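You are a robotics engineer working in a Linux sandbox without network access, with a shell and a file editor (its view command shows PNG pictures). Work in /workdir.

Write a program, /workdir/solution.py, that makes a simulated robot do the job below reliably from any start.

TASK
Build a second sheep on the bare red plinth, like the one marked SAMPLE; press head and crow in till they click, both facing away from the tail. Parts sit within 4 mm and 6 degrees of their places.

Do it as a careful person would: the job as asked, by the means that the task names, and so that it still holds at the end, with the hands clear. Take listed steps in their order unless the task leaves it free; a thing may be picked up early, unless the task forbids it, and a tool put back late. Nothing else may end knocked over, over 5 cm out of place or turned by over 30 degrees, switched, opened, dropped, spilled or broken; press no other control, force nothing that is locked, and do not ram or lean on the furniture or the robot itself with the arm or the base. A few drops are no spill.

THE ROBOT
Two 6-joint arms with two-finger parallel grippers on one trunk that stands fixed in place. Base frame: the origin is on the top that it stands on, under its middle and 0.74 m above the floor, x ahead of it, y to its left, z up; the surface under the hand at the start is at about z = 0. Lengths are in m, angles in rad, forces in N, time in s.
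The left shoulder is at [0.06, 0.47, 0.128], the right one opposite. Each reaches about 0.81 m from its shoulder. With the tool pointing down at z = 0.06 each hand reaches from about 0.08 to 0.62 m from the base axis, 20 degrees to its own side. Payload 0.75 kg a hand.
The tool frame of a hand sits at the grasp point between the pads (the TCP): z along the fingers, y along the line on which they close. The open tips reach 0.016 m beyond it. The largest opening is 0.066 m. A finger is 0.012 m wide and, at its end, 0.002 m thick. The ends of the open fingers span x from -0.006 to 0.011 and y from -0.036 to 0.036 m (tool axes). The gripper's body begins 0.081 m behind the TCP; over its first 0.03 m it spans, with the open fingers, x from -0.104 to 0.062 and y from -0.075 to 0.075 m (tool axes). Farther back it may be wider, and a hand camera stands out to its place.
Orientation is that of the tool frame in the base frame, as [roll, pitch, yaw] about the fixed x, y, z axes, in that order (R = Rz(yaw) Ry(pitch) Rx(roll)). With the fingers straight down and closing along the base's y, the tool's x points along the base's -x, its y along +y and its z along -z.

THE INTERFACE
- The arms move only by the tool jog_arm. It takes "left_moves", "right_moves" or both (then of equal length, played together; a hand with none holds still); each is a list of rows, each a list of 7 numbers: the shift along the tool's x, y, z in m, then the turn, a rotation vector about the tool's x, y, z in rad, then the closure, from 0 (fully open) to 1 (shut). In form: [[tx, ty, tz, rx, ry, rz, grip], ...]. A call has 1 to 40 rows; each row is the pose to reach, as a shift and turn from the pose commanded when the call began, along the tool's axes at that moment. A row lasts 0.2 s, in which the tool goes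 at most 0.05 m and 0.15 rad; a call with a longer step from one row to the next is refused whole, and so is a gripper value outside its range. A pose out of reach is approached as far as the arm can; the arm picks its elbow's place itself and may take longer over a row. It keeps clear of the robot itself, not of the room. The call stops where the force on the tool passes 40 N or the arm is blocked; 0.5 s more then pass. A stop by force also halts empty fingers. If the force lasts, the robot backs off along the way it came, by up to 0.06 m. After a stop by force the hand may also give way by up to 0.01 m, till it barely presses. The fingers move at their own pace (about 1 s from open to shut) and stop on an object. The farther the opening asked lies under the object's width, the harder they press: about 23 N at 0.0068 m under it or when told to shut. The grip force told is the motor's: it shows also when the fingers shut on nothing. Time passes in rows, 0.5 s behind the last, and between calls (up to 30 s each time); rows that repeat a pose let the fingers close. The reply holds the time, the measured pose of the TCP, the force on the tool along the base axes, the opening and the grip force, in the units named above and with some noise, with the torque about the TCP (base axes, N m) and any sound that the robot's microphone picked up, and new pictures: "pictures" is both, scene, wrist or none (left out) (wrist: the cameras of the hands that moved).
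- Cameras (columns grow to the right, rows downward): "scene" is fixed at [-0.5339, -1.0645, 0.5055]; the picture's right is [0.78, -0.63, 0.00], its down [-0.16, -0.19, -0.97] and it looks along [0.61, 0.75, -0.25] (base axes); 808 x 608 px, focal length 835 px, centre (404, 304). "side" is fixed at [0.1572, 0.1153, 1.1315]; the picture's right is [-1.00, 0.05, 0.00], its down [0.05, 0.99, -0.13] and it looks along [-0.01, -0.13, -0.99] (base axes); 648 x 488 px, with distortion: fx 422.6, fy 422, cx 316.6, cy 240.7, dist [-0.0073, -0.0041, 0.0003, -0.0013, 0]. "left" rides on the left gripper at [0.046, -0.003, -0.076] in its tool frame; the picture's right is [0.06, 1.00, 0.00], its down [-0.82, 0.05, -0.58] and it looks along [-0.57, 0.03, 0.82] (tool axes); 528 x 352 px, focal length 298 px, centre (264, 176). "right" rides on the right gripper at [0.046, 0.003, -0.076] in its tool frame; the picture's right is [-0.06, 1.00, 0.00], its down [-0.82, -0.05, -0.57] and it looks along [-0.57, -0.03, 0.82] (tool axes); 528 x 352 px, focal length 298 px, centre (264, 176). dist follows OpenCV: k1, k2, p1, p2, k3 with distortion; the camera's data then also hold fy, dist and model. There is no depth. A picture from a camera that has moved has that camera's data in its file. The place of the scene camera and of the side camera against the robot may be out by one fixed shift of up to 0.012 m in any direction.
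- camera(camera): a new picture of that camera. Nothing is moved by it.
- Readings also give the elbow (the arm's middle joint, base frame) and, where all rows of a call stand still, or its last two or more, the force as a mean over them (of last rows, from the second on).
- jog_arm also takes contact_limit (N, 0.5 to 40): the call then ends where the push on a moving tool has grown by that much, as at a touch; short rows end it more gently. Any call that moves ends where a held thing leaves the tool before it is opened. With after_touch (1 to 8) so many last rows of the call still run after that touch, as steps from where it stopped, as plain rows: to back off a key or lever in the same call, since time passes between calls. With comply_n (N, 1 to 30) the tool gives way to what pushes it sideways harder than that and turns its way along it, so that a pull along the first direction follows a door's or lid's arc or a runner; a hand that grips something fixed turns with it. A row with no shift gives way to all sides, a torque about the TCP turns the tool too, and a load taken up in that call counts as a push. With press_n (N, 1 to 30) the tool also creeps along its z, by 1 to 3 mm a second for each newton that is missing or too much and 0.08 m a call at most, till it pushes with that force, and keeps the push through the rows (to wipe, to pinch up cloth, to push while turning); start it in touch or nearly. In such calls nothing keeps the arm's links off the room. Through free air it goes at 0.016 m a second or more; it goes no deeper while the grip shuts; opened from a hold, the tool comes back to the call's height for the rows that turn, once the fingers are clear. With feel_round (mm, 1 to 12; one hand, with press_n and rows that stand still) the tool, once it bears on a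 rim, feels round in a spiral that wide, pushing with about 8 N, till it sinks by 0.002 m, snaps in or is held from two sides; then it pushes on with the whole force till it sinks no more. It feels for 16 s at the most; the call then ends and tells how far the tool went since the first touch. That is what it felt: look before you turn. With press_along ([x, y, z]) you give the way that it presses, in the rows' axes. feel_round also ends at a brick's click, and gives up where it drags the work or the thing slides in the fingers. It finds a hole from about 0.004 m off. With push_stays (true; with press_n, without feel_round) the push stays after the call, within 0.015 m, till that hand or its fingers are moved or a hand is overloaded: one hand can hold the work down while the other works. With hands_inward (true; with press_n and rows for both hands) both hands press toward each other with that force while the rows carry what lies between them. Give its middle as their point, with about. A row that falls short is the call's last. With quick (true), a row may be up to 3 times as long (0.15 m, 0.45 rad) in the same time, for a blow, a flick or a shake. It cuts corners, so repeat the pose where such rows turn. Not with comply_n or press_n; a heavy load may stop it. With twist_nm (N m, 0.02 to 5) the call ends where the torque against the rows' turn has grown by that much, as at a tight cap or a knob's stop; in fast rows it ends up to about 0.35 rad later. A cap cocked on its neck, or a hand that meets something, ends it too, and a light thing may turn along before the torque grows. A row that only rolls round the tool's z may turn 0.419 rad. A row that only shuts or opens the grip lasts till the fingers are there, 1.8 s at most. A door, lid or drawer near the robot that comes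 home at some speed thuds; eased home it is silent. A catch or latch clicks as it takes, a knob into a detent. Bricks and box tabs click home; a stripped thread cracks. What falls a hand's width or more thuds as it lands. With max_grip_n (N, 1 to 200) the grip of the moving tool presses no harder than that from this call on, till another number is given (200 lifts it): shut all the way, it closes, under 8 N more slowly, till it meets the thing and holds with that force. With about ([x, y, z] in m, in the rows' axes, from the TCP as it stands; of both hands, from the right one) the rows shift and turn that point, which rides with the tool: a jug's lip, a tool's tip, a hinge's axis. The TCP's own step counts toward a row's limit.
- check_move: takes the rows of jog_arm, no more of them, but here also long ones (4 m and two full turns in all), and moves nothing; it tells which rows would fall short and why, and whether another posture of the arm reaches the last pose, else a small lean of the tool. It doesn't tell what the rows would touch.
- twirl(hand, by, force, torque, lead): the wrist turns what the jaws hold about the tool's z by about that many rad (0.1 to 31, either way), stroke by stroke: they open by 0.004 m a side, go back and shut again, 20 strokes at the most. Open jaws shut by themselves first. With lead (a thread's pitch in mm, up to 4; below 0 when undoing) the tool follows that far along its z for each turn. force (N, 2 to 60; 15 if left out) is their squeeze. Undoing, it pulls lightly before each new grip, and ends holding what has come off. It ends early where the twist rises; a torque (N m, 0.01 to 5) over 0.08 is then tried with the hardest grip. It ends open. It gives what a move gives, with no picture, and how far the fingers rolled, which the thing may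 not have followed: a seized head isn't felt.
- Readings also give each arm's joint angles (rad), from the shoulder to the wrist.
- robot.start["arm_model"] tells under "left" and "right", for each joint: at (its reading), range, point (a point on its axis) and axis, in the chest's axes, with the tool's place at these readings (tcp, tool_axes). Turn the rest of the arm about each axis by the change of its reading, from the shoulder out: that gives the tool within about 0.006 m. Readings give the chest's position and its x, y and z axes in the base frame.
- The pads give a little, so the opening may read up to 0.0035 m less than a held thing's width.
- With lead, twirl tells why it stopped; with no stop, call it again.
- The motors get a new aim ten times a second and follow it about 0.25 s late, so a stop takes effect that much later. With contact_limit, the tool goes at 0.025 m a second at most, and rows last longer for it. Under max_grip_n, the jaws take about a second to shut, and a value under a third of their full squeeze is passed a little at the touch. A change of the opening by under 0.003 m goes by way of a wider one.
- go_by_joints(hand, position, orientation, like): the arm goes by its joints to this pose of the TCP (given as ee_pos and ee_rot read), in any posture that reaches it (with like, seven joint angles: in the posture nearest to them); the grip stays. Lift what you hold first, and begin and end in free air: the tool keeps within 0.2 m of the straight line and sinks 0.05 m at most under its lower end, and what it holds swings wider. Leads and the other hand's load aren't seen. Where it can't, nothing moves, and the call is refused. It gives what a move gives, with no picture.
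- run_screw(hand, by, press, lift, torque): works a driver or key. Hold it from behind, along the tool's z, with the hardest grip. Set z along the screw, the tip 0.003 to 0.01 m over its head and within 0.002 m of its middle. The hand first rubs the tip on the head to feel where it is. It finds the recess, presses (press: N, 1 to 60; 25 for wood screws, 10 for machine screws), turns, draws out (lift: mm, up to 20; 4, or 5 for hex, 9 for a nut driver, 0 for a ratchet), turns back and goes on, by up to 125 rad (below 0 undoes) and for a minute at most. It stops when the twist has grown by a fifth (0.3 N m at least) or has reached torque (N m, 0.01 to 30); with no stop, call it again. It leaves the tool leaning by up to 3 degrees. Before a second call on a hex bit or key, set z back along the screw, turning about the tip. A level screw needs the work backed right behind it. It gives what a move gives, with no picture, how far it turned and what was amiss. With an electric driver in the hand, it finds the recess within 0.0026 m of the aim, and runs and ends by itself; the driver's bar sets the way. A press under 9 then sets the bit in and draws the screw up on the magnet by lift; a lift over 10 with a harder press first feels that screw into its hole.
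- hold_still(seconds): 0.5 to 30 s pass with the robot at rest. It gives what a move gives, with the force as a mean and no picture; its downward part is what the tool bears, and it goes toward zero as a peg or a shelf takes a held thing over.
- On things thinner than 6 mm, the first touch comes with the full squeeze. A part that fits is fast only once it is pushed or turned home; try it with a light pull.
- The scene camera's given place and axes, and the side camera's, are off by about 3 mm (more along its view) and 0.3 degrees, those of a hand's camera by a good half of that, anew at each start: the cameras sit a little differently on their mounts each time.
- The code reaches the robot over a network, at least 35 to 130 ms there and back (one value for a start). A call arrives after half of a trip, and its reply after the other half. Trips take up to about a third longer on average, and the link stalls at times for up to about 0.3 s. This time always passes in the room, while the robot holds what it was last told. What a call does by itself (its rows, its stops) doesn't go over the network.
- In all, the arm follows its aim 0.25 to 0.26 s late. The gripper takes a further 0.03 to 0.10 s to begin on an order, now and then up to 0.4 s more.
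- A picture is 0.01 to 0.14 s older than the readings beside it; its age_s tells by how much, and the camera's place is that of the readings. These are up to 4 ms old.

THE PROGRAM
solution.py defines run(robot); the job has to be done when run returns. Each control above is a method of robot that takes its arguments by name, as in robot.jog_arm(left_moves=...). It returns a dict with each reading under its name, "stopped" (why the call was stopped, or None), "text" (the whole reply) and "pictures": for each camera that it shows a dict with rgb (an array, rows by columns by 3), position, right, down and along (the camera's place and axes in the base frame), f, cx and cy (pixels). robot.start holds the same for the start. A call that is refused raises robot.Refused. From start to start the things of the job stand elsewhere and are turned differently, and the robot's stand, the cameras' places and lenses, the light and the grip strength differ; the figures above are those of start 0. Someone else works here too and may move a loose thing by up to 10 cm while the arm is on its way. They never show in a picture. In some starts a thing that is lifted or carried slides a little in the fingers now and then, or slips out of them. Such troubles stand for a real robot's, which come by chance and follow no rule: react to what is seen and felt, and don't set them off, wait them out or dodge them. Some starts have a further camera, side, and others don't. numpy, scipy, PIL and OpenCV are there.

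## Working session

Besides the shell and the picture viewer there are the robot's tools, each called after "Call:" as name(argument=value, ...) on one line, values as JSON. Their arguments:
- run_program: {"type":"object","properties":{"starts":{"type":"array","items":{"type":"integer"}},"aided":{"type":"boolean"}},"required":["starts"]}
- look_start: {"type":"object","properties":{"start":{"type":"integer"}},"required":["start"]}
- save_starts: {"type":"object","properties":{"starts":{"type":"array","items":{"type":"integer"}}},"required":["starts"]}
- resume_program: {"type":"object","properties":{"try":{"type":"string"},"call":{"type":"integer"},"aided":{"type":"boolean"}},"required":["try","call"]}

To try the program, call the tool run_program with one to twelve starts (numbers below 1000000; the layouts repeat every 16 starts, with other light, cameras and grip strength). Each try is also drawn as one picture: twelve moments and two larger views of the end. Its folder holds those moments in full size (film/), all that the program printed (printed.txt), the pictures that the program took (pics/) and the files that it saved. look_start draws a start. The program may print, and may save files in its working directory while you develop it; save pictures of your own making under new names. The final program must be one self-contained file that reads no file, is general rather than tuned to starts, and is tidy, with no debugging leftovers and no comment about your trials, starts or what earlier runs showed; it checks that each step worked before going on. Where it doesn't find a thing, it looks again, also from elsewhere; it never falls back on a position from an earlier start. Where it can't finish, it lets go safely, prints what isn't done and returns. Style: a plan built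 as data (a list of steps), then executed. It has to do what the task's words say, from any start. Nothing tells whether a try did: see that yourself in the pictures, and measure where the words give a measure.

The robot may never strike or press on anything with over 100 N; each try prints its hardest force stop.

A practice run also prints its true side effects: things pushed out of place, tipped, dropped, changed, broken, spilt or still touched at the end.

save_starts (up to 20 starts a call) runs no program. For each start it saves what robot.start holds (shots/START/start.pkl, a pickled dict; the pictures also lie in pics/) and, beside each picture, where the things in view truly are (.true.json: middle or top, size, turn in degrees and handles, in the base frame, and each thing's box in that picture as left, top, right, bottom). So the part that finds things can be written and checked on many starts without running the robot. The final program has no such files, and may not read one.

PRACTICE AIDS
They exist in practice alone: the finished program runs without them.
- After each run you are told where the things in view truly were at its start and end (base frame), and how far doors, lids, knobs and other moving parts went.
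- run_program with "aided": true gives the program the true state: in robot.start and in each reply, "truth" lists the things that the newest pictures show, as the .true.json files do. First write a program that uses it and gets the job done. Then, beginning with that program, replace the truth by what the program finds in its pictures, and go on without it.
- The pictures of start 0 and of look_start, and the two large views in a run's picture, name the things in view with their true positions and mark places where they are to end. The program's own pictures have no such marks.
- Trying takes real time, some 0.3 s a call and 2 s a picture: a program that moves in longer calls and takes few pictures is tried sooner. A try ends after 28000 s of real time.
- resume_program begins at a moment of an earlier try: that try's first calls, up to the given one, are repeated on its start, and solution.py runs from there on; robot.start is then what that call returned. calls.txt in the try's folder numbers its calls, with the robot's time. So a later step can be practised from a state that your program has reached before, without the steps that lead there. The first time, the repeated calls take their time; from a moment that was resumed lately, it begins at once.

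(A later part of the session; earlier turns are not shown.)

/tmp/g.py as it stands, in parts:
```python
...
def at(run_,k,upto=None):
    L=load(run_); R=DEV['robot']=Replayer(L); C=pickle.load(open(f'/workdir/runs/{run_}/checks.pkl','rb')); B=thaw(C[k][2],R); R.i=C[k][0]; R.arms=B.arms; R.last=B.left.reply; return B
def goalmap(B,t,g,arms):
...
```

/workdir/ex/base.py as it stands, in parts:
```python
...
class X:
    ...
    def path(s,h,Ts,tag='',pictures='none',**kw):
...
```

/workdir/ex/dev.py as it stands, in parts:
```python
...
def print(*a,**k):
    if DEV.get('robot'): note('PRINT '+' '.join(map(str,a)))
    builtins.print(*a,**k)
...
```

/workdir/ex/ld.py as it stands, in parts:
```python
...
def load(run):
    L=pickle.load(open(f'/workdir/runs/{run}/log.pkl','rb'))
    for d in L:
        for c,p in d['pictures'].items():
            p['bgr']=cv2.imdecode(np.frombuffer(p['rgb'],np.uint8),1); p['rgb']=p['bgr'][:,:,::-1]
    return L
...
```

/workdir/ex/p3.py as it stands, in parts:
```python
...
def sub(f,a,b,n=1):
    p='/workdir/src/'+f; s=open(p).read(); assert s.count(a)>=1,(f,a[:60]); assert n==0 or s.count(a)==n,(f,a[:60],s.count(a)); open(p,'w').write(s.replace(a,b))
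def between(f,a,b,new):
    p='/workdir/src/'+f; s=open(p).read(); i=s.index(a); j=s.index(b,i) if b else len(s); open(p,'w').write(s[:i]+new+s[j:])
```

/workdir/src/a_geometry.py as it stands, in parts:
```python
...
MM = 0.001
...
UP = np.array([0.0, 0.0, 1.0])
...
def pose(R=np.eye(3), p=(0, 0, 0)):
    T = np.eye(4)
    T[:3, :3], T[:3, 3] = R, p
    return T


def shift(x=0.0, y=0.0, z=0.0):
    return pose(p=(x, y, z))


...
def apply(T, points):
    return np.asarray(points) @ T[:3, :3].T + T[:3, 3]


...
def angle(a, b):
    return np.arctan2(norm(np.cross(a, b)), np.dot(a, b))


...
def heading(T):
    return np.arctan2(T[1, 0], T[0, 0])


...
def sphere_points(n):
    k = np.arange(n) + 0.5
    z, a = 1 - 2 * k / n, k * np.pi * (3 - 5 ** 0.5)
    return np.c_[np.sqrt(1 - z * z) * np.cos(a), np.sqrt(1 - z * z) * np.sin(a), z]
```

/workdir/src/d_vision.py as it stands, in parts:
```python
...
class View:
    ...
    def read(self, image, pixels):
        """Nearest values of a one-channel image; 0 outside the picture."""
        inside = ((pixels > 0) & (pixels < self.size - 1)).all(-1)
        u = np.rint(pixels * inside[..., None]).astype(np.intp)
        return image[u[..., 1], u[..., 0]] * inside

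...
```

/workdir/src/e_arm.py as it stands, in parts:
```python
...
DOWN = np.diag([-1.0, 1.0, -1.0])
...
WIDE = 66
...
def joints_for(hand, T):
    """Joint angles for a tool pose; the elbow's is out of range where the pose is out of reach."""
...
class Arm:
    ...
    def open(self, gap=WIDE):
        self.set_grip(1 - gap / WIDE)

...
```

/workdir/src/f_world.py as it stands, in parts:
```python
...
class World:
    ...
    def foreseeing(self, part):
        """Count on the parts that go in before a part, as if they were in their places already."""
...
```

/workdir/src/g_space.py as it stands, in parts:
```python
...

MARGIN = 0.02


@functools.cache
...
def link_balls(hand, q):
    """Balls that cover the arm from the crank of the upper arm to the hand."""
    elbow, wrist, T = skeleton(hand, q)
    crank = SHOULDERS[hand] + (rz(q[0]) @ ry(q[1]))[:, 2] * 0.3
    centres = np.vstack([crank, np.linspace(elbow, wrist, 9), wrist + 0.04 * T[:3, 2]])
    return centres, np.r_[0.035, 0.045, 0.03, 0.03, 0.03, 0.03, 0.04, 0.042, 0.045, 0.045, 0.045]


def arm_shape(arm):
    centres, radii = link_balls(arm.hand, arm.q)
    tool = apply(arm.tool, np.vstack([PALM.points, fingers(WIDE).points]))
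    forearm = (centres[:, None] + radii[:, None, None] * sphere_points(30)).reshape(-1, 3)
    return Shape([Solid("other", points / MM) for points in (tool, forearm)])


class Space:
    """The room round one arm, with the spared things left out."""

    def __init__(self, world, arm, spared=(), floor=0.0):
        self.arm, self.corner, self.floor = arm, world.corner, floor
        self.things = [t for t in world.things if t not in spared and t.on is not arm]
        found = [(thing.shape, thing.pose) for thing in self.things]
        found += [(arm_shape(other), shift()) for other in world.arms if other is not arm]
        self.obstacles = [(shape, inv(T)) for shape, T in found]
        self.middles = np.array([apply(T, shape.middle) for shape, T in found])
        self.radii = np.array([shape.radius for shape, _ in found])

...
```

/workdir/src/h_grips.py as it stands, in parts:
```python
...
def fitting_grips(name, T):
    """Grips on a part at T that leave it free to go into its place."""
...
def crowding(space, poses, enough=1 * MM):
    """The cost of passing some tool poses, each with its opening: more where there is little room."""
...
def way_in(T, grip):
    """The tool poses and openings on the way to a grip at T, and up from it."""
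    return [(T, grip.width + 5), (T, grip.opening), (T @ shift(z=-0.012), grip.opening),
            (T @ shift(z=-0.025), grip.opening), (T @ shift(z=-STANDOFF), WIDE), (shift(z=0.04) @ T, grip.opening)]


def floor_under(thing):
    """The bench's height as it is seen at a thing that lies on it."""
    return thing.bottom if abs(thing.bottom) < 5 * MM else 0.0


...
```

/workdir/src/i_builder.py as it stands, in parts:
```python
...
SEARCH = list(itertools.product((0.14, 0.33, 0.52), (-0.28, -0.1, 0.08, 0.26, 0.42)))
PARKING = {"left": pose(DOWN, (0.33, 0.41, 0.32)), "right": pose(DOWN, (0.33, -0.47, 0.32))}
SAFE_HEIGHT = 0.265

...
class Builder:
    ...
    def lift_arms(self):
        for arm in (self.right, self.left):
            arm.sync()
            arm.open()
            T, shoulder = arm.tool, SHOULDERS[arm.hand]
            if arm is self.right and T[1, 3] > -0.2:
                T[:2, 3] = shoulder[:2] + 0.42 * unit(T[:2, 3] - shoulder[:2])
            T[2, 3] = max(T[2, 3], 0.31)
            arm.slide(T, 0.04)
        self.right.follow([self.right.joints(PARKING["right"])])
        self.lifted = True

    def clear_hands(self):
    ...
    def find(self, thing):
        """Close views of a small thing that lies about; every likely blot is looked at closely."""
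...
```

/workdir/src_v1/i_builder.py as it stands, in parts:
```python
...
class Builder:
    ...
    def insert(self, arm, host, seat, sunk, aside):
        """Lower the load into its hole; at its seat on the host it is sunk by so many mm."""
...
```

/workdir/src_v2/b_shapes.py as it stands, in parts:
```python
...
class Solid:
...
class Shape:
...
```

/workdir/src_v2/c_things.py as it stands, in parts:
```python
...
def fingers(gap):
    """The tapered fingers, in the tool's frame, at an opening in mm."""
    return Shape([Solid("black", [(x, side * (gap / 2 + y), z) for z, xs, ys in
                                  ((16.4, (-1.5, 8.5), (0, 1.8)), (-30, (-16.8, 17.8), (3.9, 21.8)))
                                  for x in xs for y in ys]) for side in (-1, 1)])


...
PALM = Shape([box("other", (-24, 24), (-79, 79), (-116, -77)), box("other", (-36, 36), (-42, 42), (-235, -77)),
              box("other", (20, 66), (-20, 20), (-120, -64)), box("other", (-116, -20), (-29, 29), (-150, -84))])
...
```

```bash
cd /workdir; cat src/a_geometry.py src/b_shapes.py src/c_things.py; cat mk.sh ex/dev.py ex/p3.py
```

```text
import contextlib
import functools
import heapq
import itertools
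import re
from collections import Counter
from dataclasses import dataclass, replace

import cv2
import numpy as np
from scipy.spatial import ConvexHull, cKDTree
from scipy.spatial.transform import Rotation

MM = 0.001
DEG = np.pi / 180
UP = np.array([0.0, 0.0, 1.0])


class Setback(Exception):
    """A step did not work; it may be tried again after a new look."""


# ---------------------------------------------------------------- geometry

def turn(vector):
    return Rotation.from_rotvec(vector).as_matrix()


def rotvec(R):
    return Rotation.from_matrix(R).as_rotvec()


def rx(a):
    c, s = np.cos(a), np.sin(a)
    return np.array([[1, 0, 0], [0, c, -s], [0, s, c]])


def ry(a):
    c, s = np.cos(a), np.sin(a)
    return np.array([[c, 0, s], [0, 1, 0], [-s, 0, c]])


def rz(a):
    c, s = np.cos(a), np.sin(a)
    return np.array([[c, -s, 0], [s, c, 0], [0, 0, 1]])


def pose(R=np.eye(3), p=(0, 0, 0)):
    T = np.eye(4)
    T[:3, :3], T[:3, 3] = R, p
    return T


def shift(x=0.0, y=0.0, z=0.0):
    return pose(p=(x, y, z))


def inv(T):
    return pose(T[:3, :3].T, -T[:3, :3].T @ T[:3, 3])


def apply(T, points):
    return np.asarray(points) @ T[:3, :3].T + T[:3, 3]


def nudge(T, v):
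    """T turned by v[:3] and shifted by v[3:], in its own axes."""
    return T @ pose(turn(v[:3]), v[3:])


def between(A, B):
    """The nudge that takes A to B."""
    D = inv(A) @ B
    return np.r_[rotvec(D[:3, :3]), D[:3, 3]]


def norm(v):
    return np.linalg.norm(v, axis=-1)


def unit(v):
    return v / norm(v)[..., None]


def angle(a, b):
    return np.arctan2(norm(np.cross(a, b)), np.dot(a, b))


def wrap(a):
    return (a + np.pi) % (2 * np.pi) - np.pi


def heading(T):
    return np.arctan2(T[1, 0], T[0, 0])


def upright(T, z=0.0):
    return pose(rz(heading(T)), (T[0, 3], T[1, 3], z))


def sphere_points(n):
    k = np.arange(n) + 0.5
    z, a = 1 - 2 * k / n, k * np.pi * (3 - 5 ** 0.5)
    return np.c_[np.sqrt(1 - z * z) * np.cos(a), np.sqrt(1 - z * z) * np.sin(a), z]


# ------------------------------------------------------------------ shapes
# Every thing is a list of convex solids of one colour each; sizes are in mm.

class Solid:
    def __init__(self, colour, corners, axes=np.eye(3), centre=(0, 0, 0)):
        self.colour = colour
        self.points = (np.asarray(corners, float) @ axes.T + centre) * MM
        hull = ConvexHull(self.points)
        self.triangles = self.points[hull.simplices]
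        self.normals = hull.equations[:, :3]
        self.planes = np.unique(hull.equations.round(7), axis=0)
        self.low, self.high = self.points.min(0), self.points.max(0)
        self.middle = (self.low + self.high) / 2
        self.radius = norm(self.points - self.middle).max()

    def distance(self, points):
        """Signed distance, a little short beyond edges and corners."""
        return (points @ self.planes[:, :3].T + self.planes[:, 3]).max(-1)

    def clearance(self, points, radii, horizon):
        near = np.abs(points - self.middle) - (self.high - self.middle) < (radii + horizon)[:, None]
        near = near.all(1)
        return (self.distance(points[near]) - radii[near]).min(initial=horizon)

    def hides(self, eye, points):
        """Which of the points lie in or behind this solid, seen from eye."""
        rays = points - eye
        hidden = norm(np.cross(rays, self.middle - eye)) < self.radius * norm(rays)
        if hidden.any():
            a = self.planes[:, :3] @ eye + self.planes[:, 3] + 0.1 * MM
            b = rays[hidden] @ self.planes[:, :3].T
            with np.errstate(divide="ignore", invalid="ignore"):
                t = -a / b
            hidden[hidden] = np.where(b < 0, t, 0).max(1) < np.where(b > 0, t, 1).min(1).clip(max=1)
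        return hidden

    def moved(self, T):
        return Solid(self.colour, apply(T, self.points) / MM)


def ellipsoid(colour, centre, radii, axes=np.eye(3)):
    return Solid(colour, sphere_points(260 if max(radii) > 3 else 40) * radii, axes, centre)


def lathe(colour, profile, centre=(0, 0, 0), axes=np.eye(3)):
    a = np.arange(28) * np.pi / 14
    rings = [np.c_[r * np.cos(a), r * np.sin(a), np.full(28, z)] for r, z in profile]
    return Solid(colour, np.vstack(rings), axes, centre)


def box(colour, xs, ys, zs, centre=(0, 0, 0), axes=np.eye(3)):
    return Solid(colour, list(itertools.product(xs, ys, zs)), axes, centre)


def hole(x, y, z, radius):
    return lathe("hole", [(radius, z - 0.05), (radius, z + 0.05)], (x, y, 0))


def pillow(colour, levels, squareness):
    """A stack of rounded rectangles, each given as half length, half width and height."""
    a = np.arange(40) * np.pi / 20
    ring = np.c_[np.cos(a), np.sin(a)]
    ring /= np.linalg.norm(ring, squareness, axis=1)[:, None]
    return Solid(colour, np.vstack([np.c_[ring * (x, y), np.full(40, z)] for x, y, z in levels]))


class Shape:
    def __init__(self, solids):
        self.solids = solids
        self.points = np.vstack([s.points for s in solids])
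        self.low, self.high = self.points.min(0), self.points.max(0)
        self.middle = (self.low + self.high) / 2
        self.radius = norm(self.points - self.middle).max()

    def distance(self, points):
        return np.min([s.distance(points) for s in self.solids], axis=0)

    def clearance(self, points, radii, horizon):
        """The least distance to some balls, or the horizon if that is less."""
        near = np.abs(points - self.middle) - (self.high - self.middle) < (radii + horizon)[:, None]
        near = near.all(1)
        return min(s.clearance(points[near], radii[near], horizon) for s in self.solids) if near.any() else horizon

    @functools.cache
    def skin(self, spacing):
        """Even samples of the outer surface: points, normals and colours."""
        rng = np.random.default_rng(0)
        found = []
        for solid in self.solids:
            corners = solid.triangles
            area = norm(np.cross(corners[:, 1] - corners[:, 0], corners[:, 2] - corners[:, 0])) / 2
            face = rng.choice(len(area), int(12 * area.sum() / spacing ** 2) + 8, p=area / area.sum())
            points = np.einsum("nk,nkj->nj", rng.dirichlet([1, 1, 1], len(face)), corners[face])
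            tree, keep = cKDTree(points), np.ones(len(face), bool)
            for k, point in enumerate(points):
                if keep[k]:
                    keep[tree.query_ball_point(point, 0.75 * spacing)] = False
                    keep[k] = True
            points, normals = points[keep], solid.normals[face[keep]]
            outside = self.distance(points + 0.3 * MM * normals) > 0
            found.append((points[outside], normals[outside], np.full(outside.sum(), solid.colour, "U8")))
        return [np.concatenate(column) for column in zip(*found)]


# ------------------------------------------------------------------ things
# Head and crow have their origin where the peg begins; x is the way they face.

PLINTH_TOP, RACK_TOP, BODY_TOP, BELLY = 40, 28, 60, 85
LEG_LENGTH, LEG_DEPTH, RACK_FLOOR, PEG_LENGTH = 80, 20, 8, 14
LEG_HOLES = [(31, 12.5), (31, -12.5), (-31, 12.5), (-31, -12.5)]
RACK_HOLES = [(26, 26), (26, -26), (-26, 26), (-26, -26)]
SOCKETS = {"head": 33, "crow": -24}

PEG = lathe("wood", [(2.8, -PEG_LENGTH), (4, 1.2 - PEG_LENGTH), (4, 0.5)])
HEAD = Shape([
    PEG,
    lathe("black", [(10.9, 0), (10.9, 22)]),
    ellipsoid("black", (12, 0, 28), (24.8, 12.8, 14), ry(17.5 * DEG)),
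    *[ellipsoid("black", (-4, side * 18, 33), (5.4, 9.8, 2.4), rx(-side * 25.5 * DEG)) for side in (-1, 1)],
    ellipsoid("wool", (0, 0, 42), (11, 11, 6))])
CROW = Shape([
    PEG,
    lathe("brown", [(8, 0), (8, 4)]),
    lathe("brown", [(3, 1), (3, 24)]),
    ellipsoid("black", (-2, 0, 26), (22.9, 9, 11.5), ry(-21.7 * DEG)),
    ellipsoid("black", (16, 0, 39.8), (8.45, 8.45, 8.45)),
    lathe("yellow", [(3.3, 0), (0.1, 12)], (24, 0, 40), ry(90 * DEG)),
    box("black", (-14.7, 14.7), (-2.9, 2.9), (-4, 4), (-30.5, 0, 17.5), ry(-22.9 * DEG))])
LEG = Shape([lathe("black", [(3.9, 0), (5, 1.2), (5, LEG_LENGTH - 1.2), (3.9, LEG_LENGTH)])])
BODY = Shape([
    pillow("wool", [(52.6, 23.8, 0), (58.3, 26.9, 8), (60.8, 28.2, 19), (61.3, 28.5, 30),
                    (60.8, 28.2, 41), (58.3, 26.9, 52), (52.6, 23.8, BODY_TOP)], 3.42),
    ellipsoid("wool", (-63.6, 0, 33.7), (9.3, 7.9, 13)),
    *[hole(x, 0, BODY_TOP, 5.25) for x in SOCKETS.values()], *[hole(x, y, 0, 5.5) for x, y in LEG_HOLES]])
PLINTH = Shape([box("red", (-90, 90), (-55, 55), (0, PLINTH_TOP)),
                *[hole(x, y, PLINTH_TOP, 5) for x, y in LEG_HOLES]])
RACK = Shape([box("wood", (-45, 45), (-45, 45), (0, RACK_TOP)), *[hole(x, y, RACK_TOP, 5.5) for x, y in RACK_HOLES]])
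BLOCK = Shape([box("wood", (-70, 70), (-30, 30), (0, 24)), *[hole(x, 0, 24, 4) for x in (-45, 45)]])
LANTERN = Shape([lathe("black", [(82, 0), (82, 22)]), lathe("black", [(78, 150), (78, 163)]),
                 lathe("other", [(72, 22), (72, 150)]), lathe("other", [(74, 163), (74, 190), (20, 229)])])


def leg_seat(k):
    return shift(*np.r_[LEG_HOLES[k], PLINTH_TOP - LEG_DEPTH] * MM)


def socket(name):
    return shift(SOCKETS[name] * MM, 0, BODY_TOP * MM)


BODY_SEAT = shift(z=BELLY * MM)
SAMPLE = Shape([solid.moved(T) for shape, T in [
    (PLINTH, shift()), *[(LEG, leg_seat(k)) for k in range(4)], (BODY, BODY_SEAT),
    (HEAD, BODY_SEAT @ socket("head")), (CROW, BODY_SEAT @ socket("crow"))]
    for solid in shape.solids if solid.colour not in ("hole", "wood")])

# The robot's own fixed parts, in the base frame.
SHOULDERS = {"left": np.array([0.06, 0.47, 0.128]), "right": np.array([0.06, -0.47, 0.128])}
TRUNK = Shape([
    lathe("other", [(45, 0), (45, 35), (30, 95)]),
    lathe("other", [(24, 0), (24, 560)], (0, 0, 70), ry(-20 * DEG)),
    *[lathe("other", profile, (x / MM, y / MM, 0)) for x, y, _ in SHOULDERS.values()
      for profile in ([(108, 0), (108, 15)], [(66, 0), (66, 85), (50, 160)])]])

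# The bench's fittings, measured from the rack that is fixed to it.
WALLS = np.array([0.43, 0.325])
FITTINGS = Shape([
    Solid("other", [(x, y, z) for x, z in ((258, 0), (430, 0), (430, 270), (365, 270)) for y in (-885, -455)]),
    lathe("other", [(35, 0), (35, 128)], (40, -745, 0))])


@functools.cache
def fingers(gap):
    """The tapered fingers, in the tool's frame, at an opening in mm."""
    return Shape([Solid("black", [(x, side * (gap / 2 + y), z) for z, xs, ys in
                                  ((16.4, (-1.5, 8.5), (0, 1.8)), (-30, (-16.8, 17.8), (3.9, 21.8)))
                                  for x in xs for y in ys]) for side in (-1, 1)])


@functools.cache
def knuckles(gap):
    return Shape([Solid("black", [(x, side * (gap / 2 + y), z) for z, xs, ys in
                                  ((-30, (-18, 19), (2.5, 22)), (-47, (-26, 29), (3, 25)),
                                   (-58, (-28, 30), (3, 25)), (-85, (-20, 20), (3, 25)))
                                  for x in xs for y in ys]) for side in (-1, 1)])


PALM = Shape([box("other", (-24, 24), (-79, 79), (-116, -77)), box("other", (-36, 36), (-42, 42), (-235, -77)),
              box("other", (20, 66), (-20, 20), (-120, -64)), box("other", (-116, -20), (-29, 29), (-150, -84))])
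PAD = np.array([3.5, 0, 11]) * MM
#!/bin/bash
# [STOP=text] mk.sh [RUN CHECK]: builds a development solution.py, resuming at a checkpoint if given
cd /workdir
if [ -n "$1" ]; then echo "RESUME=('$1',$2)" > ex/_res.py; python -c "
import pickle; print('resume at call',pickle.load(open('runs/$1/checks.pkl','rb'))[$2][:2])"; else echo "RESUME=None" > ex/_res.py; fi
echo "STOP='$STOP'" >> ex/_res.py
python build.py ex/dev.py ex/_res.py
import pickle,time,io,os,traceback,builtins
class Rec:
    def __init__(s,robot):
        s._r=robot; s.Refused=robot.Refused; s.start=robot.start; s.log=[]; s.note=None; s.add('start',{},robot.start)
    def add(s,name,kw,r):
        d={k:v for k,v in r.items() if k not in('pictures','arm_model')}
        d['pictures']={c:{k:(cv2.imencode('.png',v[:,:,::-1])[1].tobytes() if k=='rgb' else v) for k,v in p.items()} for c,p in (r.get('pictures') or {}).items()}
        d['call']=name; d['kw']=kw; d['note']=s.note; s.log.append(d)
    def __getattr__(s,name):
        def f(**kw):
            r=getattr(s._r,name)(**kw); s.add(name,kw,r)
            for l in r['text'].split('\n'):
                if l.startswith('heard'): note(l)
            return r
        return f
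    def save(s): pickle.dump(s.log,open('log.pkl','wb'))
def freeze(obj,robot):
    G={id(v):k for k,v in globals().items() if isinstance(v,(type,Shape)) and getattr(v,'__module__',None)==Shape.__module__}
    G[id(robot)]='ROBOT'; f=io.BytesIO()
    class P(pickle.Pickler):
        def persistent_id(s,o):
            if isinstance(o,np.ndarray) and o.size>100000: return 'NONE'
            if isinstance(o,bytes) and len(o)>20000: return 'NONE'
            return G.get(id(o))
    P(f).dump(obj); return f.getvalue()
def thaw(b,robot):
    class U(pickle.Unpickler):
        def persistent_load(s,k): return None if k=='NONE' else robot if k=='ROBOT' else globals()[k]
    return U(io.BytesIO(b)).load()
TRACE=[]; DEV={}
def note(t): TRACE.append(f"c{len(DEV['robot'].log)-1} {t}")
def fmt(T): return f"{(T[:3,3]/MM).round(1)}{np.degrees(rotvec(T[:3,:3])).round(1)}"
def wrap_(owner,name,after):
    g=owner[name] if isinstance(owner,dict) else getattr(owner,name)
    def f(*a,**k):
        t=time.process_time(); r=g(*a,**k); DEV['dt']=time.process_time()-t; after(r,*a,**k); return r
    owner.__setitem__(name,f) if isinstance(owner,dict) else setattr(owner,name,f)
def _refit(f,W,thing,views,*a,starts=1,**k):
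    if starts>1:
        d=between(thing.pose,f.sightings[-1].view.T@f.sightings[-1].T)
        note(f"{thing.name}{'*' if isinstance(thing.on,Arm) else ''} s={f.support:.2f}/{f.matched():.0f} m={f.share(thing.mark):.2f} {np.degrees(d[:3]).round(1)} {(d[3:]/MM).round(1)}")
wrap_(World,'refit',_refit)
wrap_(World,'search',lambda f,W,t,views,*a,**k: note(f"search {t.name} "+(f"s={f.support:.2f}/{f.matched():.0f} m={f.share(t.mark):.2f} at {(apply(f.T,t.shape.middle)/MM).round()} tilt {np.degrees(angle(f.T[:3,2],UP)):.0f}" if f else '-')) if f or a or k else None)
wrap_(Builder,'examine',lambda r,B,arm,t: note(f"sits {t.name} {fmt(t.misfit)} home={t.home}"))
wrap_(Builder,'lower',lambda r,B,arm,T,goal,give: note(f"lower goal {goal} got {r:.1f} F{arm.force.round()}"))
wrap_(Builder,'grasp',lambda r,B,arm,t,g,*a: note(f"grasped {t.name} gap {arm.gap:.1f}"))
wrap_(globals(),'best_grip',lambda r,W,t,*a: note(f"grip {t.name} {DEV['dt']:.1f}s "+(f"{r[1].hand} cost {r[0]:.2f} w{r[2].width}/{r[2].opening} at {(apply(r[2].T,PAD)/MM).round()} slope {np.degrees(angle(-r[2].T[:3,2],UP)):.0f} tilt {np.degrees(angle(-(t.pose@r[2].T)[:3,2],UP)):.0f}" if r[1] else 'NONE')))
def print(*a,**k):
    if DEV.get('robot'): note('PRINT '+' '.join(map(str,a)))
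    builtins.print(*a,**k)
def verdict(robot):
    T={}
    for cam in ('scene','left'):
        for t in robot.camera(camera=cam).get('truth') or []: T[t['name'],tuple(t['centre'])]=t
    if not T: return
    g=lambda n:[t for k,t in T.items() if k[0]==n]; B=g('woolly sheep body')[0]; P=g('red drilled plinth')[0]; out=[]
    F=inv(pose(rz(B['yaw']*DEG),(*P['centre'][:2],0)))
    for n in ('black dowel leg','woolly sheep body','black sheep head','wooden crow'):
        for t in g(n): out.append(f"{n.split()[-1][0]}{(apply(F,t['centre'])/MM).round().astype(int)}"+('' if 'leg' in n else f"y{np.degrees(wrap((t['yaw']-(P if t is B else B)['yaw'])*DEG)):.0f}t{t['tilt']}"))
    note('VERDICT '+re.sub(' +',' ',' '.join(out)))
def run(robot):
    robot=DEV['robot']=Rec(robot); t0=time.time(); np.set_printoptions(suppress=True,linewidth=150); C={}; calls=0
    try:
        if RESUME:
            calls,kind,b=pickle.load(open(f'/workdir/runs/{RESUME[0]}/checks.pkl','rb'))[RESUME[1]]; B=thaw(b,robot)
            for a in B.arms: a.reply=robot.start
        else: B=Builder(robot)
        def mark(text):
            C[len(C)]=(calls+len(robot.log)-1,text,freeze(B,robot)); note(f'--- {len(C)-1} {text} (call {calls+len(robot.log)-1})')
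        def marked(text,f):
            def g():
                mark(text)
                if STOP and STOP in text: raise SystemExit
                f()
            return g
        rec=Builder.recover
        def recover(B): mark('recover'); rec(B)
        if RESUME and kind=='recover': rec(B)
        Builder.recover=recover
        execute(B,[replace(s,act=marked(s.text,s.act)) for s in plan_for(B)]); mark('end')
    except SystemExit: pass
    except Exception as e:
        TRACE.append(traceback.format_exc()); print('FAILED',repr(e)[:200])
    finally:
        try: verdict(robot)
        except Exception as e: TRACE.append('no verdict '+repr(e))
        robot.save(); pickle.dump(C,open('checks.pkl','wb')); open('trace.txt','w').write('\n'.join(TRACE)+'\n'); builtins.print('wall',round(time.time()-t0))
import re
def sub(f,a,b,n=1):
    p='/workdir/src/'+f; s=open(p).read(); assert s.count(a)>=1,(f,a[:60]); assert n==0 or s.count(a)==n,(f,a[:60],s.count(a)); open(p,'w').write(s.replace(a,b))
def between(f,a,b,new):
    p='/workdir/src/'+f; s=open(p).read(); i=s.index(a); j=s.index(b,i) if b else len(s); open(p,'w').write(s[:i]+new+s[j:])
```

```bash
cd /workdir; cat /tmp/g.py; cat ex/gp.py; grep -n "" runs/017_start6/trace.txt | cut -c1-170 | head -70; grep -n "" runs/017_start4/trace.txt | cut -c1-170 | sed -n 1,60p
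```

```text
import sys; sys.path.insert(0,'/workdir/ex')
from lib import *
exec(open('/workdir/ex/dev.py').read())
def at(run_,k,upto=None):
    L=load(run_); R=DEV['robot']=Replayer(L); C=pickle.load(open(f'/workdir/runs/{run_}/checks.pkl','rb')); B=thaw(C[k][2],R); R.i=C[k][0]; R.arms=B.arms; R.last=B.left.reply; return B
def goalmap(B,t,g,arms):
    for arm in arms:
        sp=Space(B.world,arm,[t]); row=[]
        for goal,c in B.seats(t):
            T=goal@g.T; q=arm.joints(T)
            poses=[T, shift(z=0.02) @ T, shift(z=0.045) @ T, shift(z=0.09) @ T, T @ shift(z=-0.02), T @ shift(z=-STANDOFF)]
            cl=[sp.reaches(P,g.opening,8*MM)/MM for P in poses]; k=int(np.argmin(cl)); qq=arm.joints(poses[k])
            tc=sp.thing_clearance(t.shape, shift(z=0.022) @ goal, 3 * MM)/MM
            row.append((f"J{np.argmin(np.minimum(qq-JOINT_LOW,JOINT_HIGH-qq))}" if cl[k]<-500 else f"{cl[k]:.0f}")+f"@{k}"+('T' if tc<=0 else ''))
        builtins.print(arm.hand,' '.join(row))
if __name__=='__main__':
    B=at('017_start6',4); W=B.world; t=W.crow; B.find(t)
    with W.foreseeing(t):
        G=list(fitting_grips('crow',t.pose))
        for arm in B.arms:
            sp=Space(W,arm,floor=floor_under(t)); ok=[g for g in G if crowding(sp,way_in(t.pose@g.T,g))<np.inf]
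            builtins.print(arm.hand,len(G),len(ok),sorted({round(np.degrees(angle(-g.T[:3,2],UP))) for g in ok}))
        for s in (75,90):
            g=next(g for g in ok if round(np.degrees(angle(-g.T[:3,2],UP)))==s); goalmap(B,t,g,B.arms)
    B=at('017_start4',5); W=B.world; t=W.legs[0]; G=[g for g in fitting_grips('leg',t.pose) if g.cost==0]
    sp=Space(W,B.left); builtins.print([round(crowding(sp,way_in(t.pose@g.T,g)),1) for g in G]); goalmap(B,t,G[0],B.arms[:1])
    builtins.print([(x.name,(x.middle/MM).round(),x.lost) for x in W.things])
# gp.py RUN CHECK name: grip planning for a part at a checkpoint
from lib import *
exec(open('/workdir/ex/dev.py').read())
run_,name=sys.argv[1],sys.argv[3]; R=DEV['robot']=Replayer(load(run_))
C=pickle.load(open(f'/workdir/runs/{run_}/checks.pkl','rb')); B=thaw(C[int(sys.argv[2])][2],R); W=B.world; W.foreseen=[]; t=getattr(W,name)
with W.foreseeing(t): B.fitting_grip(t)
G=list(carrying_grips(name,t.pose)); S=free_spots(W,t)
for e in (1,-1.5): best_grip(W,t,G,S,e*MM)
builtins.print(len(G),len(S),'bottom',t.bottom,'\n'.join(TRACE))
if len(sys.argv)>4:
    sp=Space(W,B.left,floor=floor_under(t)); rows=[]
    for g in G:
        if g.opening-g.width>10: continue
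        c=[sp.reaches(T,gap,8*MM)/MM for T,gap in way_in(t.pose@g.T,g)]
        rows.append((min(c),g.width,round(g.cost,1),np.degrees(angle(-(t.pose@g.T)[:3,2],UP)).round(),np.round(c,1)))
    for w in sorted({(r[1],r[2]) for r in rows}): builtins.print(max((r for r in rows if r[1:3]==w),key=lambda r:r[0]))
1:c0 --- 0 lift the arms (call 0)
2:c7 --- 1 find the things (call 7)
3:c9 search rack s=0.91/128 m=0.86 at [274. 243.  14.] tilt 0
4:c9 search body s=0.87/85 m=0.71 at [311. 338.  30.] tilt 0
5:c11 search sample s=0.83/238 m=0.90 at [578.  90.  97.] tilt 0
6:c13 search plinth s=0.96/166 m=0.82 at [403.  56.  20.] tilt 0
7:c13 search block s=0.72/51 m=0.50 at [ 308. -118.   12.] tilt 0
8:c15 search head s=0.66/35 m=0.67 at [170. -36.   7.] tilt 63
9:c20 search block s=0.72/72 m=0.67 at [ 304. -129.   12.] tilt 0
10:c22 search lantern s=0.85/64 m=0.85 at [ 304. -347.  114.] tilt 0
11:c22 search crow s=0.63/43 m=0.76 at [ 421. -149.   15.] tilt 96
12:c22 --- 2 lay the head ready (call 22)
13:c26 search block s=0.59/60 m=0.53 at [ 302. -116.   12.] tilt 0
14:c26 search head s=0.71/133 m=0.73 at [163. -34.  12.] tilt 68
15:c26 search crow -
16:c26 grip head 2.6s right cost 1.50 w22/36 at [-1. -1.  9.] slope 70 tilt 11
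17:c26 --- 3 lay the crow ready (call 26)
18:c28 search block s=0.59/75 m=0.79 at [ 301. -116.   12.] tilt 0
19:c30 search crow s=0.70/170 m=0.72 at [ 418. -147.   10.] tilt 89
20:c30 grip crow 5.6s NONE
21:c30 grip crow 2.1s right cost 1.33 w16/30 at [-0. -1.  2.] slope 90 tilt 1
22:c33 crow s=0.70/280 m=0.72 [-0.5  0.  -0.2] [ 0.1 -0.8 -0.1]
23:c37 crow s=0.70/96 m=0.71 [ 0.1 -0.1  0.8] [-0.1  0.1  0.2]
24:c38 grasped crow gap 14.8
25:c40 crow* s=0.83/72 m=0.82 [0.8 0.8 0.4] [-0.   0.1  0.5]
26:c42 crow* s=0.81/69 m=0.82 [-0.2 -0.1  0.2] [-0.   0.1 -0. ]
27:c50 lower goal -6 got -2.1 F[-0.  1. 10.]
28:c54 --- 4 lay the crow ready (call 54)
29:c58 search crow s=0.71/175 m=0.71 at [196.  91.   8.] tilt 88
30:c58 grip crow 2.2s NONE
31:c58 grip crow 5.7s right cost 1.53 w16/30 at [ 0. -1.  2.] slope 100 tilt 12
32:c61 crow s=0.75/303 m=0.76 [-0.1 -0.1 -0.1] [ 0.3 -0.5 -0.3]
33:c66 crow s=0.77/107 m=0.80 [0.2 0.2 0.8] [ 0.  0. -0.]
34:c67 grasped crow gap 14.9
35:c69 crow* s=0.76/69 m=0.87 [ 0.4 -0.7  1.1] [-0.  -0.   0.3]
36:c69 PRINT lay the crow ready: no place to put the crow down
37:c69 --- 5 recover (call 69)
38:c69 --- 6 lay the crow ready (call 69)
39:c69 PRINT lay the crow ready: no place to put the crow down
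40:c69 --- 7 recover (call 69)
41:c69 --- 8 lay the crow ready (call 69)
42:c69 PRINT lay the crow ready: no place to put the crow down
43:c69 --- 9 recover (call 69)
44:c69 --- 10 put leg 1 in place (call 69)
45:c69 PRINT put leg 1 in place: no place to put the crow down
46:c69 --- 11 recover (call 69)
47:c69 --- 12 put leg 1 in place (call 69)
48:c69 PRINT put leg 1 in place: no place to put the crow down
49:c69 --- 13 recover (call 69)
50:c69 --- 14 put leg 1 in place (call 69)
51:c69 PRINT put leg 1 in place: no place to put the crow down
52:c69 --- 15 recover (call 69)
53:c69 --- 16 put leg 1 in place (call 69)
54:c69 PRINT put leg 1 in place: no place to put the crow down
55:c69 --- 17 recover (call 69)
56:c69 --- 18 put leg 1 in place (call 69)
57:c69 PRINT put leg 1 in place: no place to put the crow down
58:c69 --- 19 recover (call 69)
59:c69 --- 20 put leg 1 in place (call 69)
60:c69 PRINT put leg 1 in place: no place to put the crow down
61:c69 --- 21 recover (call 69)
62:c69 --- 22 put leg 1 in place (call 69)
63:c69 PRINT put leg 1 in place: no place to put the crow down
64:c69 --- 23 recover (call 69)
65:c69 --- 24 put leg 1 in place (call 69)
66:c69 PRINT put leg 1 in place: no place to put the crow down
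67:c69 --- 25 recover (call 69)
68:c69 --- 26 put leg 1 in place (call 69)
69:c69 PRINT put leg 1 in place: no place to put the crow down
70:c69 --- 27 recover (call 69)
1:c0 --- 0 lift the arms (call 0)
2:c7 --- 1 find the things (call 7)
3:c9 search rack s=0.92/131 m=0.80 at [279. 244.  14.] tilt 0
4:c9 search body s=0.92/88 m=0.70 at [427. 237.  30.] tilt 0
5:c11 search body s=0.92/98 m=0.73 at [426. 219.  30.] tilt 0
6:c11 search plinth s=0.68/60 m=0.73 at [304.  58.  20.] tilt 0
7:c13 search plinth s=0.83/85 m=0.78 at [274.  64.  20.] tilt 0
8:c13 search sample s=0.67/71 m=0.81 at [579.  92.  97.] tilt 0
9:c13 search block s=0.82/92 m=0.67 at [ 310. -118.   12.] tilt 0
10:c13 search head s=0.63/32 m=0.55 at [380.  37.  13.] tilt 66
11:c17 search block s=0.65/71 m=0.67 at [ 310. -117.   12.] tilt 0
12:c17 search crow s=0.67/46 m=0.57 at [ 387. -254.   12.] tilt 88
13:c22 search lantern s=0.87/64 m=0.87 at [ 304. -352.  114.] tilt 0
14:c22 --- 2 lay the head ready (call 22)
15:c26 search body s=0.60/51 m=0.44 at [420. 221.  30.] tilt 0
16:c26 search head s=0.78/158 m=0.81 at [377.  33.  14.] tilt 68
17:c26 grip head 5.4s right cost 2.13 w22/36 at [-1. -1.  8.] slope 80 tilt 17
18:c26 --- 3 lay the crow ready (call 26)
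19:c28 search lantern s=0.62/54 m=0.62 at [ 303. -350.  115.] tilt 0
20:c30 search crow s=0.66/143 m=0.57 at [ 378. -260.    9.] tilt 88
21:c30 grip crow 1.9s NONE
22:c30 grip crow 7.9s right cost 2.60 w8/17 at [-37.   3.  15.] slope 90 tilt 4
23:c33 crow s=0.61/200 m=0.51 [-0.3  0.  -0.3] [-0.5  0.9 -0.1]
24:c37 crow s=0.73/132 m=0.68 [ 0.1  0.  -0.2] [-0.3 -0.2  0.2]
25:c38 grasped crow gap 7.3
26:c40 crow* s=0.88/130 m=0.81 [-0.4 -1.1 -0.2] [ 0.4 -0.1  1.1]
27:c42 crow* s=0.86/128 m=0.81 [ 0.4 -0.1 -0.1] [0.1 0.2 0.1]
28:c52 lower goal -6 got -3.3 F[ 1.  5. 17.]
29:c56 --- 4 lay the crow ready (call 56)
30:c60 search crow s=0.84/209 m=0.86 at [118. -38.   8.] tilt 88
31:c60 grip crow 3.0s right cost 1.31 w16/30 at [0. 1. 3.] slope 70 tilt 18
32:c60 --- 5 put leg 1 in place (call 60)
33:c60 grip leg 7.5s left cost 1.94 w10/24 at [ 1. -1. 67.] slope 45 tilt 45
34:c64 rack s=0.92/237 m=0.91 [ 0.2  0.  -0.2] [ 0.6  0.6 -0.1]
35:c68 leg s=0.86/92 m=0.86 [-0.1 -0.1  0. ] [ 0.3 -0.8 -0. ]
36:c69 grasped leg gap 8.3
37:c71 leg* s=0.85/63 m=0.85 [0.  0.1 0. ] [-0.1  0.1 -0.5]
38:c73 leg* s=0.89/57 m=0.89 [ 0.1  0.1 -0. ] [-0.1  0.1 -0.3]
39:c75 plinth s=0.77/21 m=0.00 [ 0.1 -0.  -0.4] [-2.5  1.5  0.5]
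40:c75 leg* s=0.89/59 m=0.89 [ 0.1  0.2 -0. ] [-0.3  0.1 -0. ]
41:c84 lower goal 14 got 19.8 F[ 3.  3. 14.]
42:c84 PRINT put leg 1 in place: the leg did not enter its hole
43:c84 --- 6 recover (call 84)
44:c85 --- 7 put leg 1 in place (call 85)
45:c87 leg* s=0.89/56 m=0.89 [ 0.1  0.  -0. ] [-0.   0.2  0.1]
46:c89 leg* s=0.89/58 m=0.89 [-0.1 -0.1 -0. ] [ 0.1 -0.2  0. ]
47:c98 lower goal 14 got 20.0 F[ 4.  2. 12.]
48:c98 PRINT put leg 1 in place: the leg did not enter its hole
49:c98 --- 8 recover (call 98)
50:c99 --- 9 put leg 1 in place (call 99)
51:c101 leg* s=0.89/57 m=0.89 [ 0.4 -0.4 -0. ] [ 0.4  0.4 -0.3]
52:c103 plinth s=0.77/21 m=0.00 [-0. -0.  0.] [-0.2  0.3 -0.1]
53:c103 leg* s=0.88/58 m=0.88 [-0. -0.  0.] [-0. -0. -0.]
54:c114 lower goal 14 got 18.3 F[ 5.  0. 16.]
55:c114 PRINT put leg 1 in place: the leg did not enter its hole
56:c114 --- 10 recover (call 114)
57:c115 --- 11 put leg 1 in place (call 115)
58:c117 leg* s=0.88/56 m=0.88 [-0.2 -0.3  0. ] [ 0.3 -0.2  0.1]
59:c119 plinth s=0.77/20 m=0.00 [0.  0.  0.2] [-0.1 -0.1 -0. ]
60:c119 leg* s=0.89/59 m=0.89 [-0.7 -0.4 -0. ] [ 0.4 -0.9  0.1]
```

```bash
cd /workdir; cat > /tmp/g2.py <<'E'
exec(open('/tmp/g.py').read().split("if __name__")[0])
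B=at('017_start4',5); W=B.world; t=W.legs[0]; G=[g for g in fitting_grips('leg',t.pose) if g.cost==0]
sp=Space(W,B.left); builtins.print([round(crowding(sp,way_in(t.pose@g.T,g)),1) for g in G]); goalmap(B,t,G[0],B.arms[:1])
builtins.print([(x.name,(x.middle/MM).round(),x.lost,round(np.degrees(heading(x.pose)))) for x in W.things])
B=at('017_start6',4); W=B.world; t=W.crow; B.find(t)
builtins.print([(x.name,(x.middle/MM).round(),x.lost,round(np.degrees(heading(x.pose)))) for x in W.things], t.pose[:3,2])
with W.foreseeing(t):
    G=list(fitting_grips('crow',t.pose))
    for arm in B.arms:
        sp=Space(W,arm,floor=floor_under(t)); ok=[g for g in G if crowding(sp,way_in(t.pose@g.T,g))<np.inf]
        builtins.print(arm.hand,len(G),len(ok),sorted({round(np.degrees(angle(-g.T[:3,2],UP))) for g in ok}))
    for s in (60,75,90):
        g=next(g for g in G if round(np.degrees(angle(-g.T[:3,2],UP)))==s); builtins.print(s); goalmap(B,t,g,B.arms)
E
OMP_NUM_THREADS=1 python /tmp/g2.py
```

```text
[np.float64(0.5), np.float64(0.5), np.float64(0.5), np.float64(0.5), inf, np.float64(0.5), np.float64(0.5), np.float64(0.5), np.float64(0.5), np.float64(0.5), np.float64(0.5), np.float64(0.5), np.float64(0.5), np.float64(0.5), np.float64(0.5), np.float64(0.5), np.float64(0.5), np.float64(0.5), np.float64(0.5), np.float64(0.5), np.float64(0.5), np.float64(0.5), np.float64(0.5), np.float64(0.5)]
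left -15@2 -6@5 J5@0 J5@0 -29@1 -29@2 -32@4 -20@0 -37@0 -64@1 -67@5 -68@1 -56@0 -28@5 -23@2 -32@5 -29@5 -29@3 -27@0 -14@4 -7@2 -15@2 -13@4 -13@3
[('rack', array([274., 241.,  14.]), False, 90), ('sample', array([577.,  87.,  96.]), False, 64), ('plinth', array([279.,  74.,  20.]), False, 101), ('block', array([ 304., -120.,   12.]), False, 0), ('body', array([420., 221.,  30.]), False, 75), ('lantern', array([ 302., -351.,  116.]), False, 6), ('head', array([377.,  32.,  14.]), False, 65), ('crow', array([119., -38.,   7.]), False, -97), ('leg', array([248., 267.,  48.]), False, 90), ('leg', array([300., 267.,  48.]), False, 90), ('leg', array([248., 215.,  48.]), False, 90), ('leg', array([300., 215.,  48.]), False, 90), ('trunk', array([-23.,   0., 302.]), False, 0), ('fittings', array([ 492., -429.,  135.]), False, 0)]
[('rack', array([271., 244.,  14.]), False, 0), ('sample', array([574.,  88.,  98.]), False, 89), ('plinth', array([403.,  56.,  19.]), False, -127), ('block', array([ 303., -117.,   12.]), False, 0), ('body', array([308., 337.,  30.]), False, 18), ('lantern', array([ 304., -348.,  115.]), False, -5), ('head', array([165., -33.,  12.]), False, 177), ('crow', array([196.,  91.,   9.]), False, 7), ('leg', array([297., 270.,  48.]), False, 0), ('leg', array([297., 218.,  48.]), False, 0), ('leg', array([245., 270.,  48.]), False, 0), ('leg', array([245., 218.,  48.]), False, 0), ('trunk', array([-23.,   0., 302.]), False, 0), ('fittings', array([ 489., -426.,  135.]), False, 0)] [-0.126  0.991  0.037]
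left 450 0 []
right 450 18 [85, 90]
60
left J4@0 J4@0 J4@0 J4@0 J2@0 J2@2 3@4 4@0 4@0 4@0 4@0 J4@0 J4@0 -66@4 -74@5 -102@0 -93@0 -92@0 J2@0 J4@0 J4@0 J4@0 J4@0
right J2@0 J2@0 J2@0 J4@0 J4@0 J4@0 J4@0 J4@0 J4@0 J4@0 J4@0 J2@0 J2@0 J2@0 J2@0 -8@0 -13@4 -14@0 J4@0 J4@0 -13@4 -10@0 J2@3
75
left J4@0 J4@0 J4@0 J4@0 J2@0 J2@3 -11@5 3@0 3@0 3@0 3@0 J3@0 J4@3 -66@4 -76@5 -113@4 -88@0 -88@0 J2@0 J4@0 J4@0 J4@0 J4@0
right J2@0 J1@0 J4@0 J4@0 J4@0 J4@0 J4@0 J4@0 J4@0 J4@0 J4@0 J1@0 J2@0 J2@0 J2@2 -8@0 -13@4 -14@4 J4@0 J4@1 -14@4 -10@0 -4@1
90
left J4@0 J4@0 J4@0 J4@0 J1@0 J1@4 -16@5 -3@0 -3@0 -2@0 -3@0 J3@0 -33@2 -59@4 -72@2 -113@2 -85@1 -87@0 J1@0 J1@0 J4@0 J4@0 J4@0
right J1@0 J1@0 J1@0 J4@0 J4@0 J4@0 J4@0 J4@0 J4@0 J4@0 J4@0 J1@0 J1@0 J1@0 J1@0 -16@0 -20@0 -21@0 J3@0 -22@0 -21@0 -17@0 -11@0
```

```bash
cd /workdir; cp -r src src_v3
cat > /tmp/p.py <<'E'
import sys; sys.path.insert(0,'/workdir/ex')
from p3 import *
# other arm is parked
between('g_space.py','def arm_shape(arm):','class Space:','''@functools.cache
def parked_arm(hand):
    centres, radii = link_balls(hand, joints_for(hand, PARKING[hand]))
    tool = apply(PARKING[hand], np.vstack([PALM.points, fingers(WIDE).points]))
    forearm = (centres[:, None] + radii[:, None, None] * sphere_points(30)).reshape(-1, 3)
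    return Shape([Solid("other", points / MM) for points in (tool, forearm)])


''')
sub('g_space.py','"""The room round one arm, with the spared things left out."""','"""The room round one arm while the other is parked, with the spared things left out."""')
sub('g_space.py','(arm_shape(other), shift())','(parked_arm(other.hand), shift())')
sub('g_space.py','MARGIN = 0.02\n','MARGIN = 0.02\nPARKING = {"left": pose(DOWN, (0.33, 0.41, 0.32)), "right": pose(DOWN, (0.33, -0.47, 0.32))}\n')
sub('i_builder.py','PARKING = {"left": pose(DOWN, (0.33, 0.41, 0.32)), "right": pose(DOWN, (0.33, -0.47, 0.32))}\n','')
sub('i_builder.py','        self.lifted = True\n','        self.active, self.lifted = self.left, True\n')
E
python /tmp/p.py; python build.py; OMP_NUM_THREADS=1 python /tmp/g2.py
python - <<'E'
import json,glob,numpy as np
for s in range(16):
    T={}
    for f in glob.glob(f'/workdir/shots/{s}/pics/*.true.json'):
        d=json.load(open(f)); d=d if isinstance(d,list) else d.get('things',d)
        for t in d: T[t['name']]=t
    o=[]
    for n in ('red drilled plinth','woolly sheep body','black sheep head','wooden crow'):
        t=T.get(n); o.append(f"{np.round(np.array(t['centre'])*1000).astype(int)} {t['yaw']:.0f}" if t else '-')
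    print(s,' | '.join(o))
E
```

```text
1945 lines
[np.float64(0.5), np.float64(0.5), np.float64(0.5), np.float64(0.5), inf, np.float64(0.5), np.float64(0.5), np.float64(0.5), np.float64(0.5), np.float64(0.5), np.float64(0.5), np.float64(0.5), np.float64(0.5), np.float64(0.5), np.float64(0.5), np.float64(0.5), np.float64(0.5), np.float64(0.5), np.float64(0.5), np.float64(0.5), np.float64(0.5), np.float64(0.5), np.float64(0.5), np.float64(0.5)]
left 8@0 8@0 J5@0 J5@0 8@0 8@0 8@0 8@0 8@0 8@0 8@0 8@0 8@0 8@0 8@0 8@0 8@0 8@0 8@0 8@0 8@0 8@0 8@0 8@0
[('rack', array([274., 241.,  14.]), False, 90), ('sample', array([577.,  87.,  96.]), False, 64), ('plinth', array([279.,  74.,  20.]), False, 101), ('block', array([ 304., -120.,   12.]), False, 0), ('body', array([420., 221.,  30.]), False, 75), ('lantern', array([ 302., -351.,  116.]), False, 6), ('head', array([377.,  32.,  14.]), False, 65), ('crow', array([119., -38.,   7.]), False, -97), ('leg', array([248., 267.,  48.]), False, 90), ('leg', array([300., 267.,  48.]), False, 90), ('leg', array([248., 215.,  48.]), False, 90), ('leg', array([300., 215.,  48.]), False, 90), ('trunk', array([-23.,   0., 302.]), False, 0), ('fittings', array([ 492., -429.,  135.]), False, 0)]
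[('rack', array([271., 244.,  14.]), False, 0), ('sample', array([574.,  88.,  98.]), False, 89), ('plinth', array([403.,  56.,  19.]), False, -127), ('block', array([ 303., -117.,   12.]), False, 0), ('body', array([308., 337.,  30.]), False, 18), ('lantern', array([ 304., -348.,  115.]), False, -5), ('head', array([165., -33.,  12.]), False, 177), ('crow', array([196.,  91.,   9.]), False, 7), ('leg', array([297., 270.,  48.]), False, 0), ('leg', array([297., 218.,  48.]), False, 0), ('leg', array([245., 270.,  48.]), False, 0), ('leg', array([245., 218.,  48.]), False, 0), ('trunk', array([-23.,   0., 302.]), False, 0), ('fittings', array([ 489., -426.,  135.]), False, 0)] [-0.126  0.991  0.037]
left 450 96 [50, 55, 60, 65, 70, 75, 80, 85, 90]
right 450 18 [85, 90]
60
left J4@0 J4@0 J4@0 J4@0 J2@0 J2@2 3@4 4@0 4@0 4@0 4@0 J4@0 J4@0 4@0 -2@0 -8@0 -13@4 -14@0 J2@0 J4@0 J4@0 J4@0 J4@0
right J2@0 J2@0 J2@0 J4@0 J4@0 J4@0 J4@0 J4@0 J4@0 J4@0 J4@0 J2@0 J2@0 J2@0 J2@0 -8@0 -13@4 -14@0 J4@0 J4@0 -13@4 -10@0 J2@3
75
left J4@0 J4@0 J4@0 J4@0 J2@0 J2@3 -11@5 3@0 3@0 3@0 3@0 J3@0 J4@3 2@0 -4@0 -8@0 -13@4 -14@4 J2@0 J4@0 J4@0 J4@0 J4@0
right J2@0 J1@0 J4@0 J4@0 J4@0 J4@0 J4@0 J4@0 J4@0 J4@0 J4@0 J1@0 J2@0 J2@0 J2@2 -8@0 -13@4 -14@4 J4@0 J4@1 -14@4 -10@0 -4@1
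90
left J4@0 J4@0 J4@0 J4@0 J1@0 J1@4 -16@5 -3@0 -3@0 -2@0 -3@0 J3@0 -3@0 -5@0 -9@0 -16@0 -20@0 -22@0 J1@0 J1@0 J4@0 J4@0 J4@0
right J1@0 J1@0 J1@0 J4@0 J4@0 J4@0 J4@0 J4@0 J4@0 J4@0 J4@0 J1@0 J1@0 J1@0 J1@0 -16@0 -20@0 -21@0 J3@0 -22@0 -21@0 -17@0 -11@0
0 [322 173  20] 179 | [400 369  30] -97 | [103 -97  12] -7 | [149  69   9] 65
1 [181  54  20] 76 | [258 397  30] 32 | [244 -68  21] 135 | [ 307 -193    8] -57
2 [370  83  20] -177 | [502 234  30] -42 | [210  58  12] -26 | [449 -64   9] -97
3 [398  64  20] -44 | [398 270  30] 107 | [210  97  12] 33 | [ 412 -205    9] 135
4 [281  72  20] -79 | [420 217  30] -105 | [378  32  12] -115 | [ 381 -259    8] 38
5 [278  92  20] -3 | [491 296  30] -79 | [ 170 -159   12] 1 | [162  19   9] -14
6 [403  52  20] 53 | [312 334  30] -163 | [167 -36  12] -3 | [ 422 -151    9] -3
7 [386  63  20] 101 | [233 144  30] 90 | [197 -73  12] 120 | [466 -70   9] 167
8 [274 186  20] 97 | [366 407  30] 75 | [103  49  12] -46 | [281 -77  14] 108
9 [227  66  20] 176 | [435 203  30] -60 | [204 249  12] 144 | [212 -77   8] 63
10 [154  84  20] 0 | [442 113  30] -87 | [427 -90  18] 96 | [286  72   9] 85
11 [189  92  20] 90 | [460 243  30] -169 | [297   9  12] 165 | [392 127   8] 33
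12 [413 286  20] 180 | [339  23  30] -71 | [ 312 -143   41] -108 | [172 134   8] 94
13 [356 107  20] -172 | [551 191  30] 148 | [ 186 -207   12] -64 | [ 399 -141    9] 0
14 [133 256  20] 82 | [423 208  30] 54 | [186  37  12] 45 | [ 303 -109    9] -18
15 [375 105  20] 25 | [467 279  30] -173 | [155 189  12] -167 | [ 187 -166    9] 70
```

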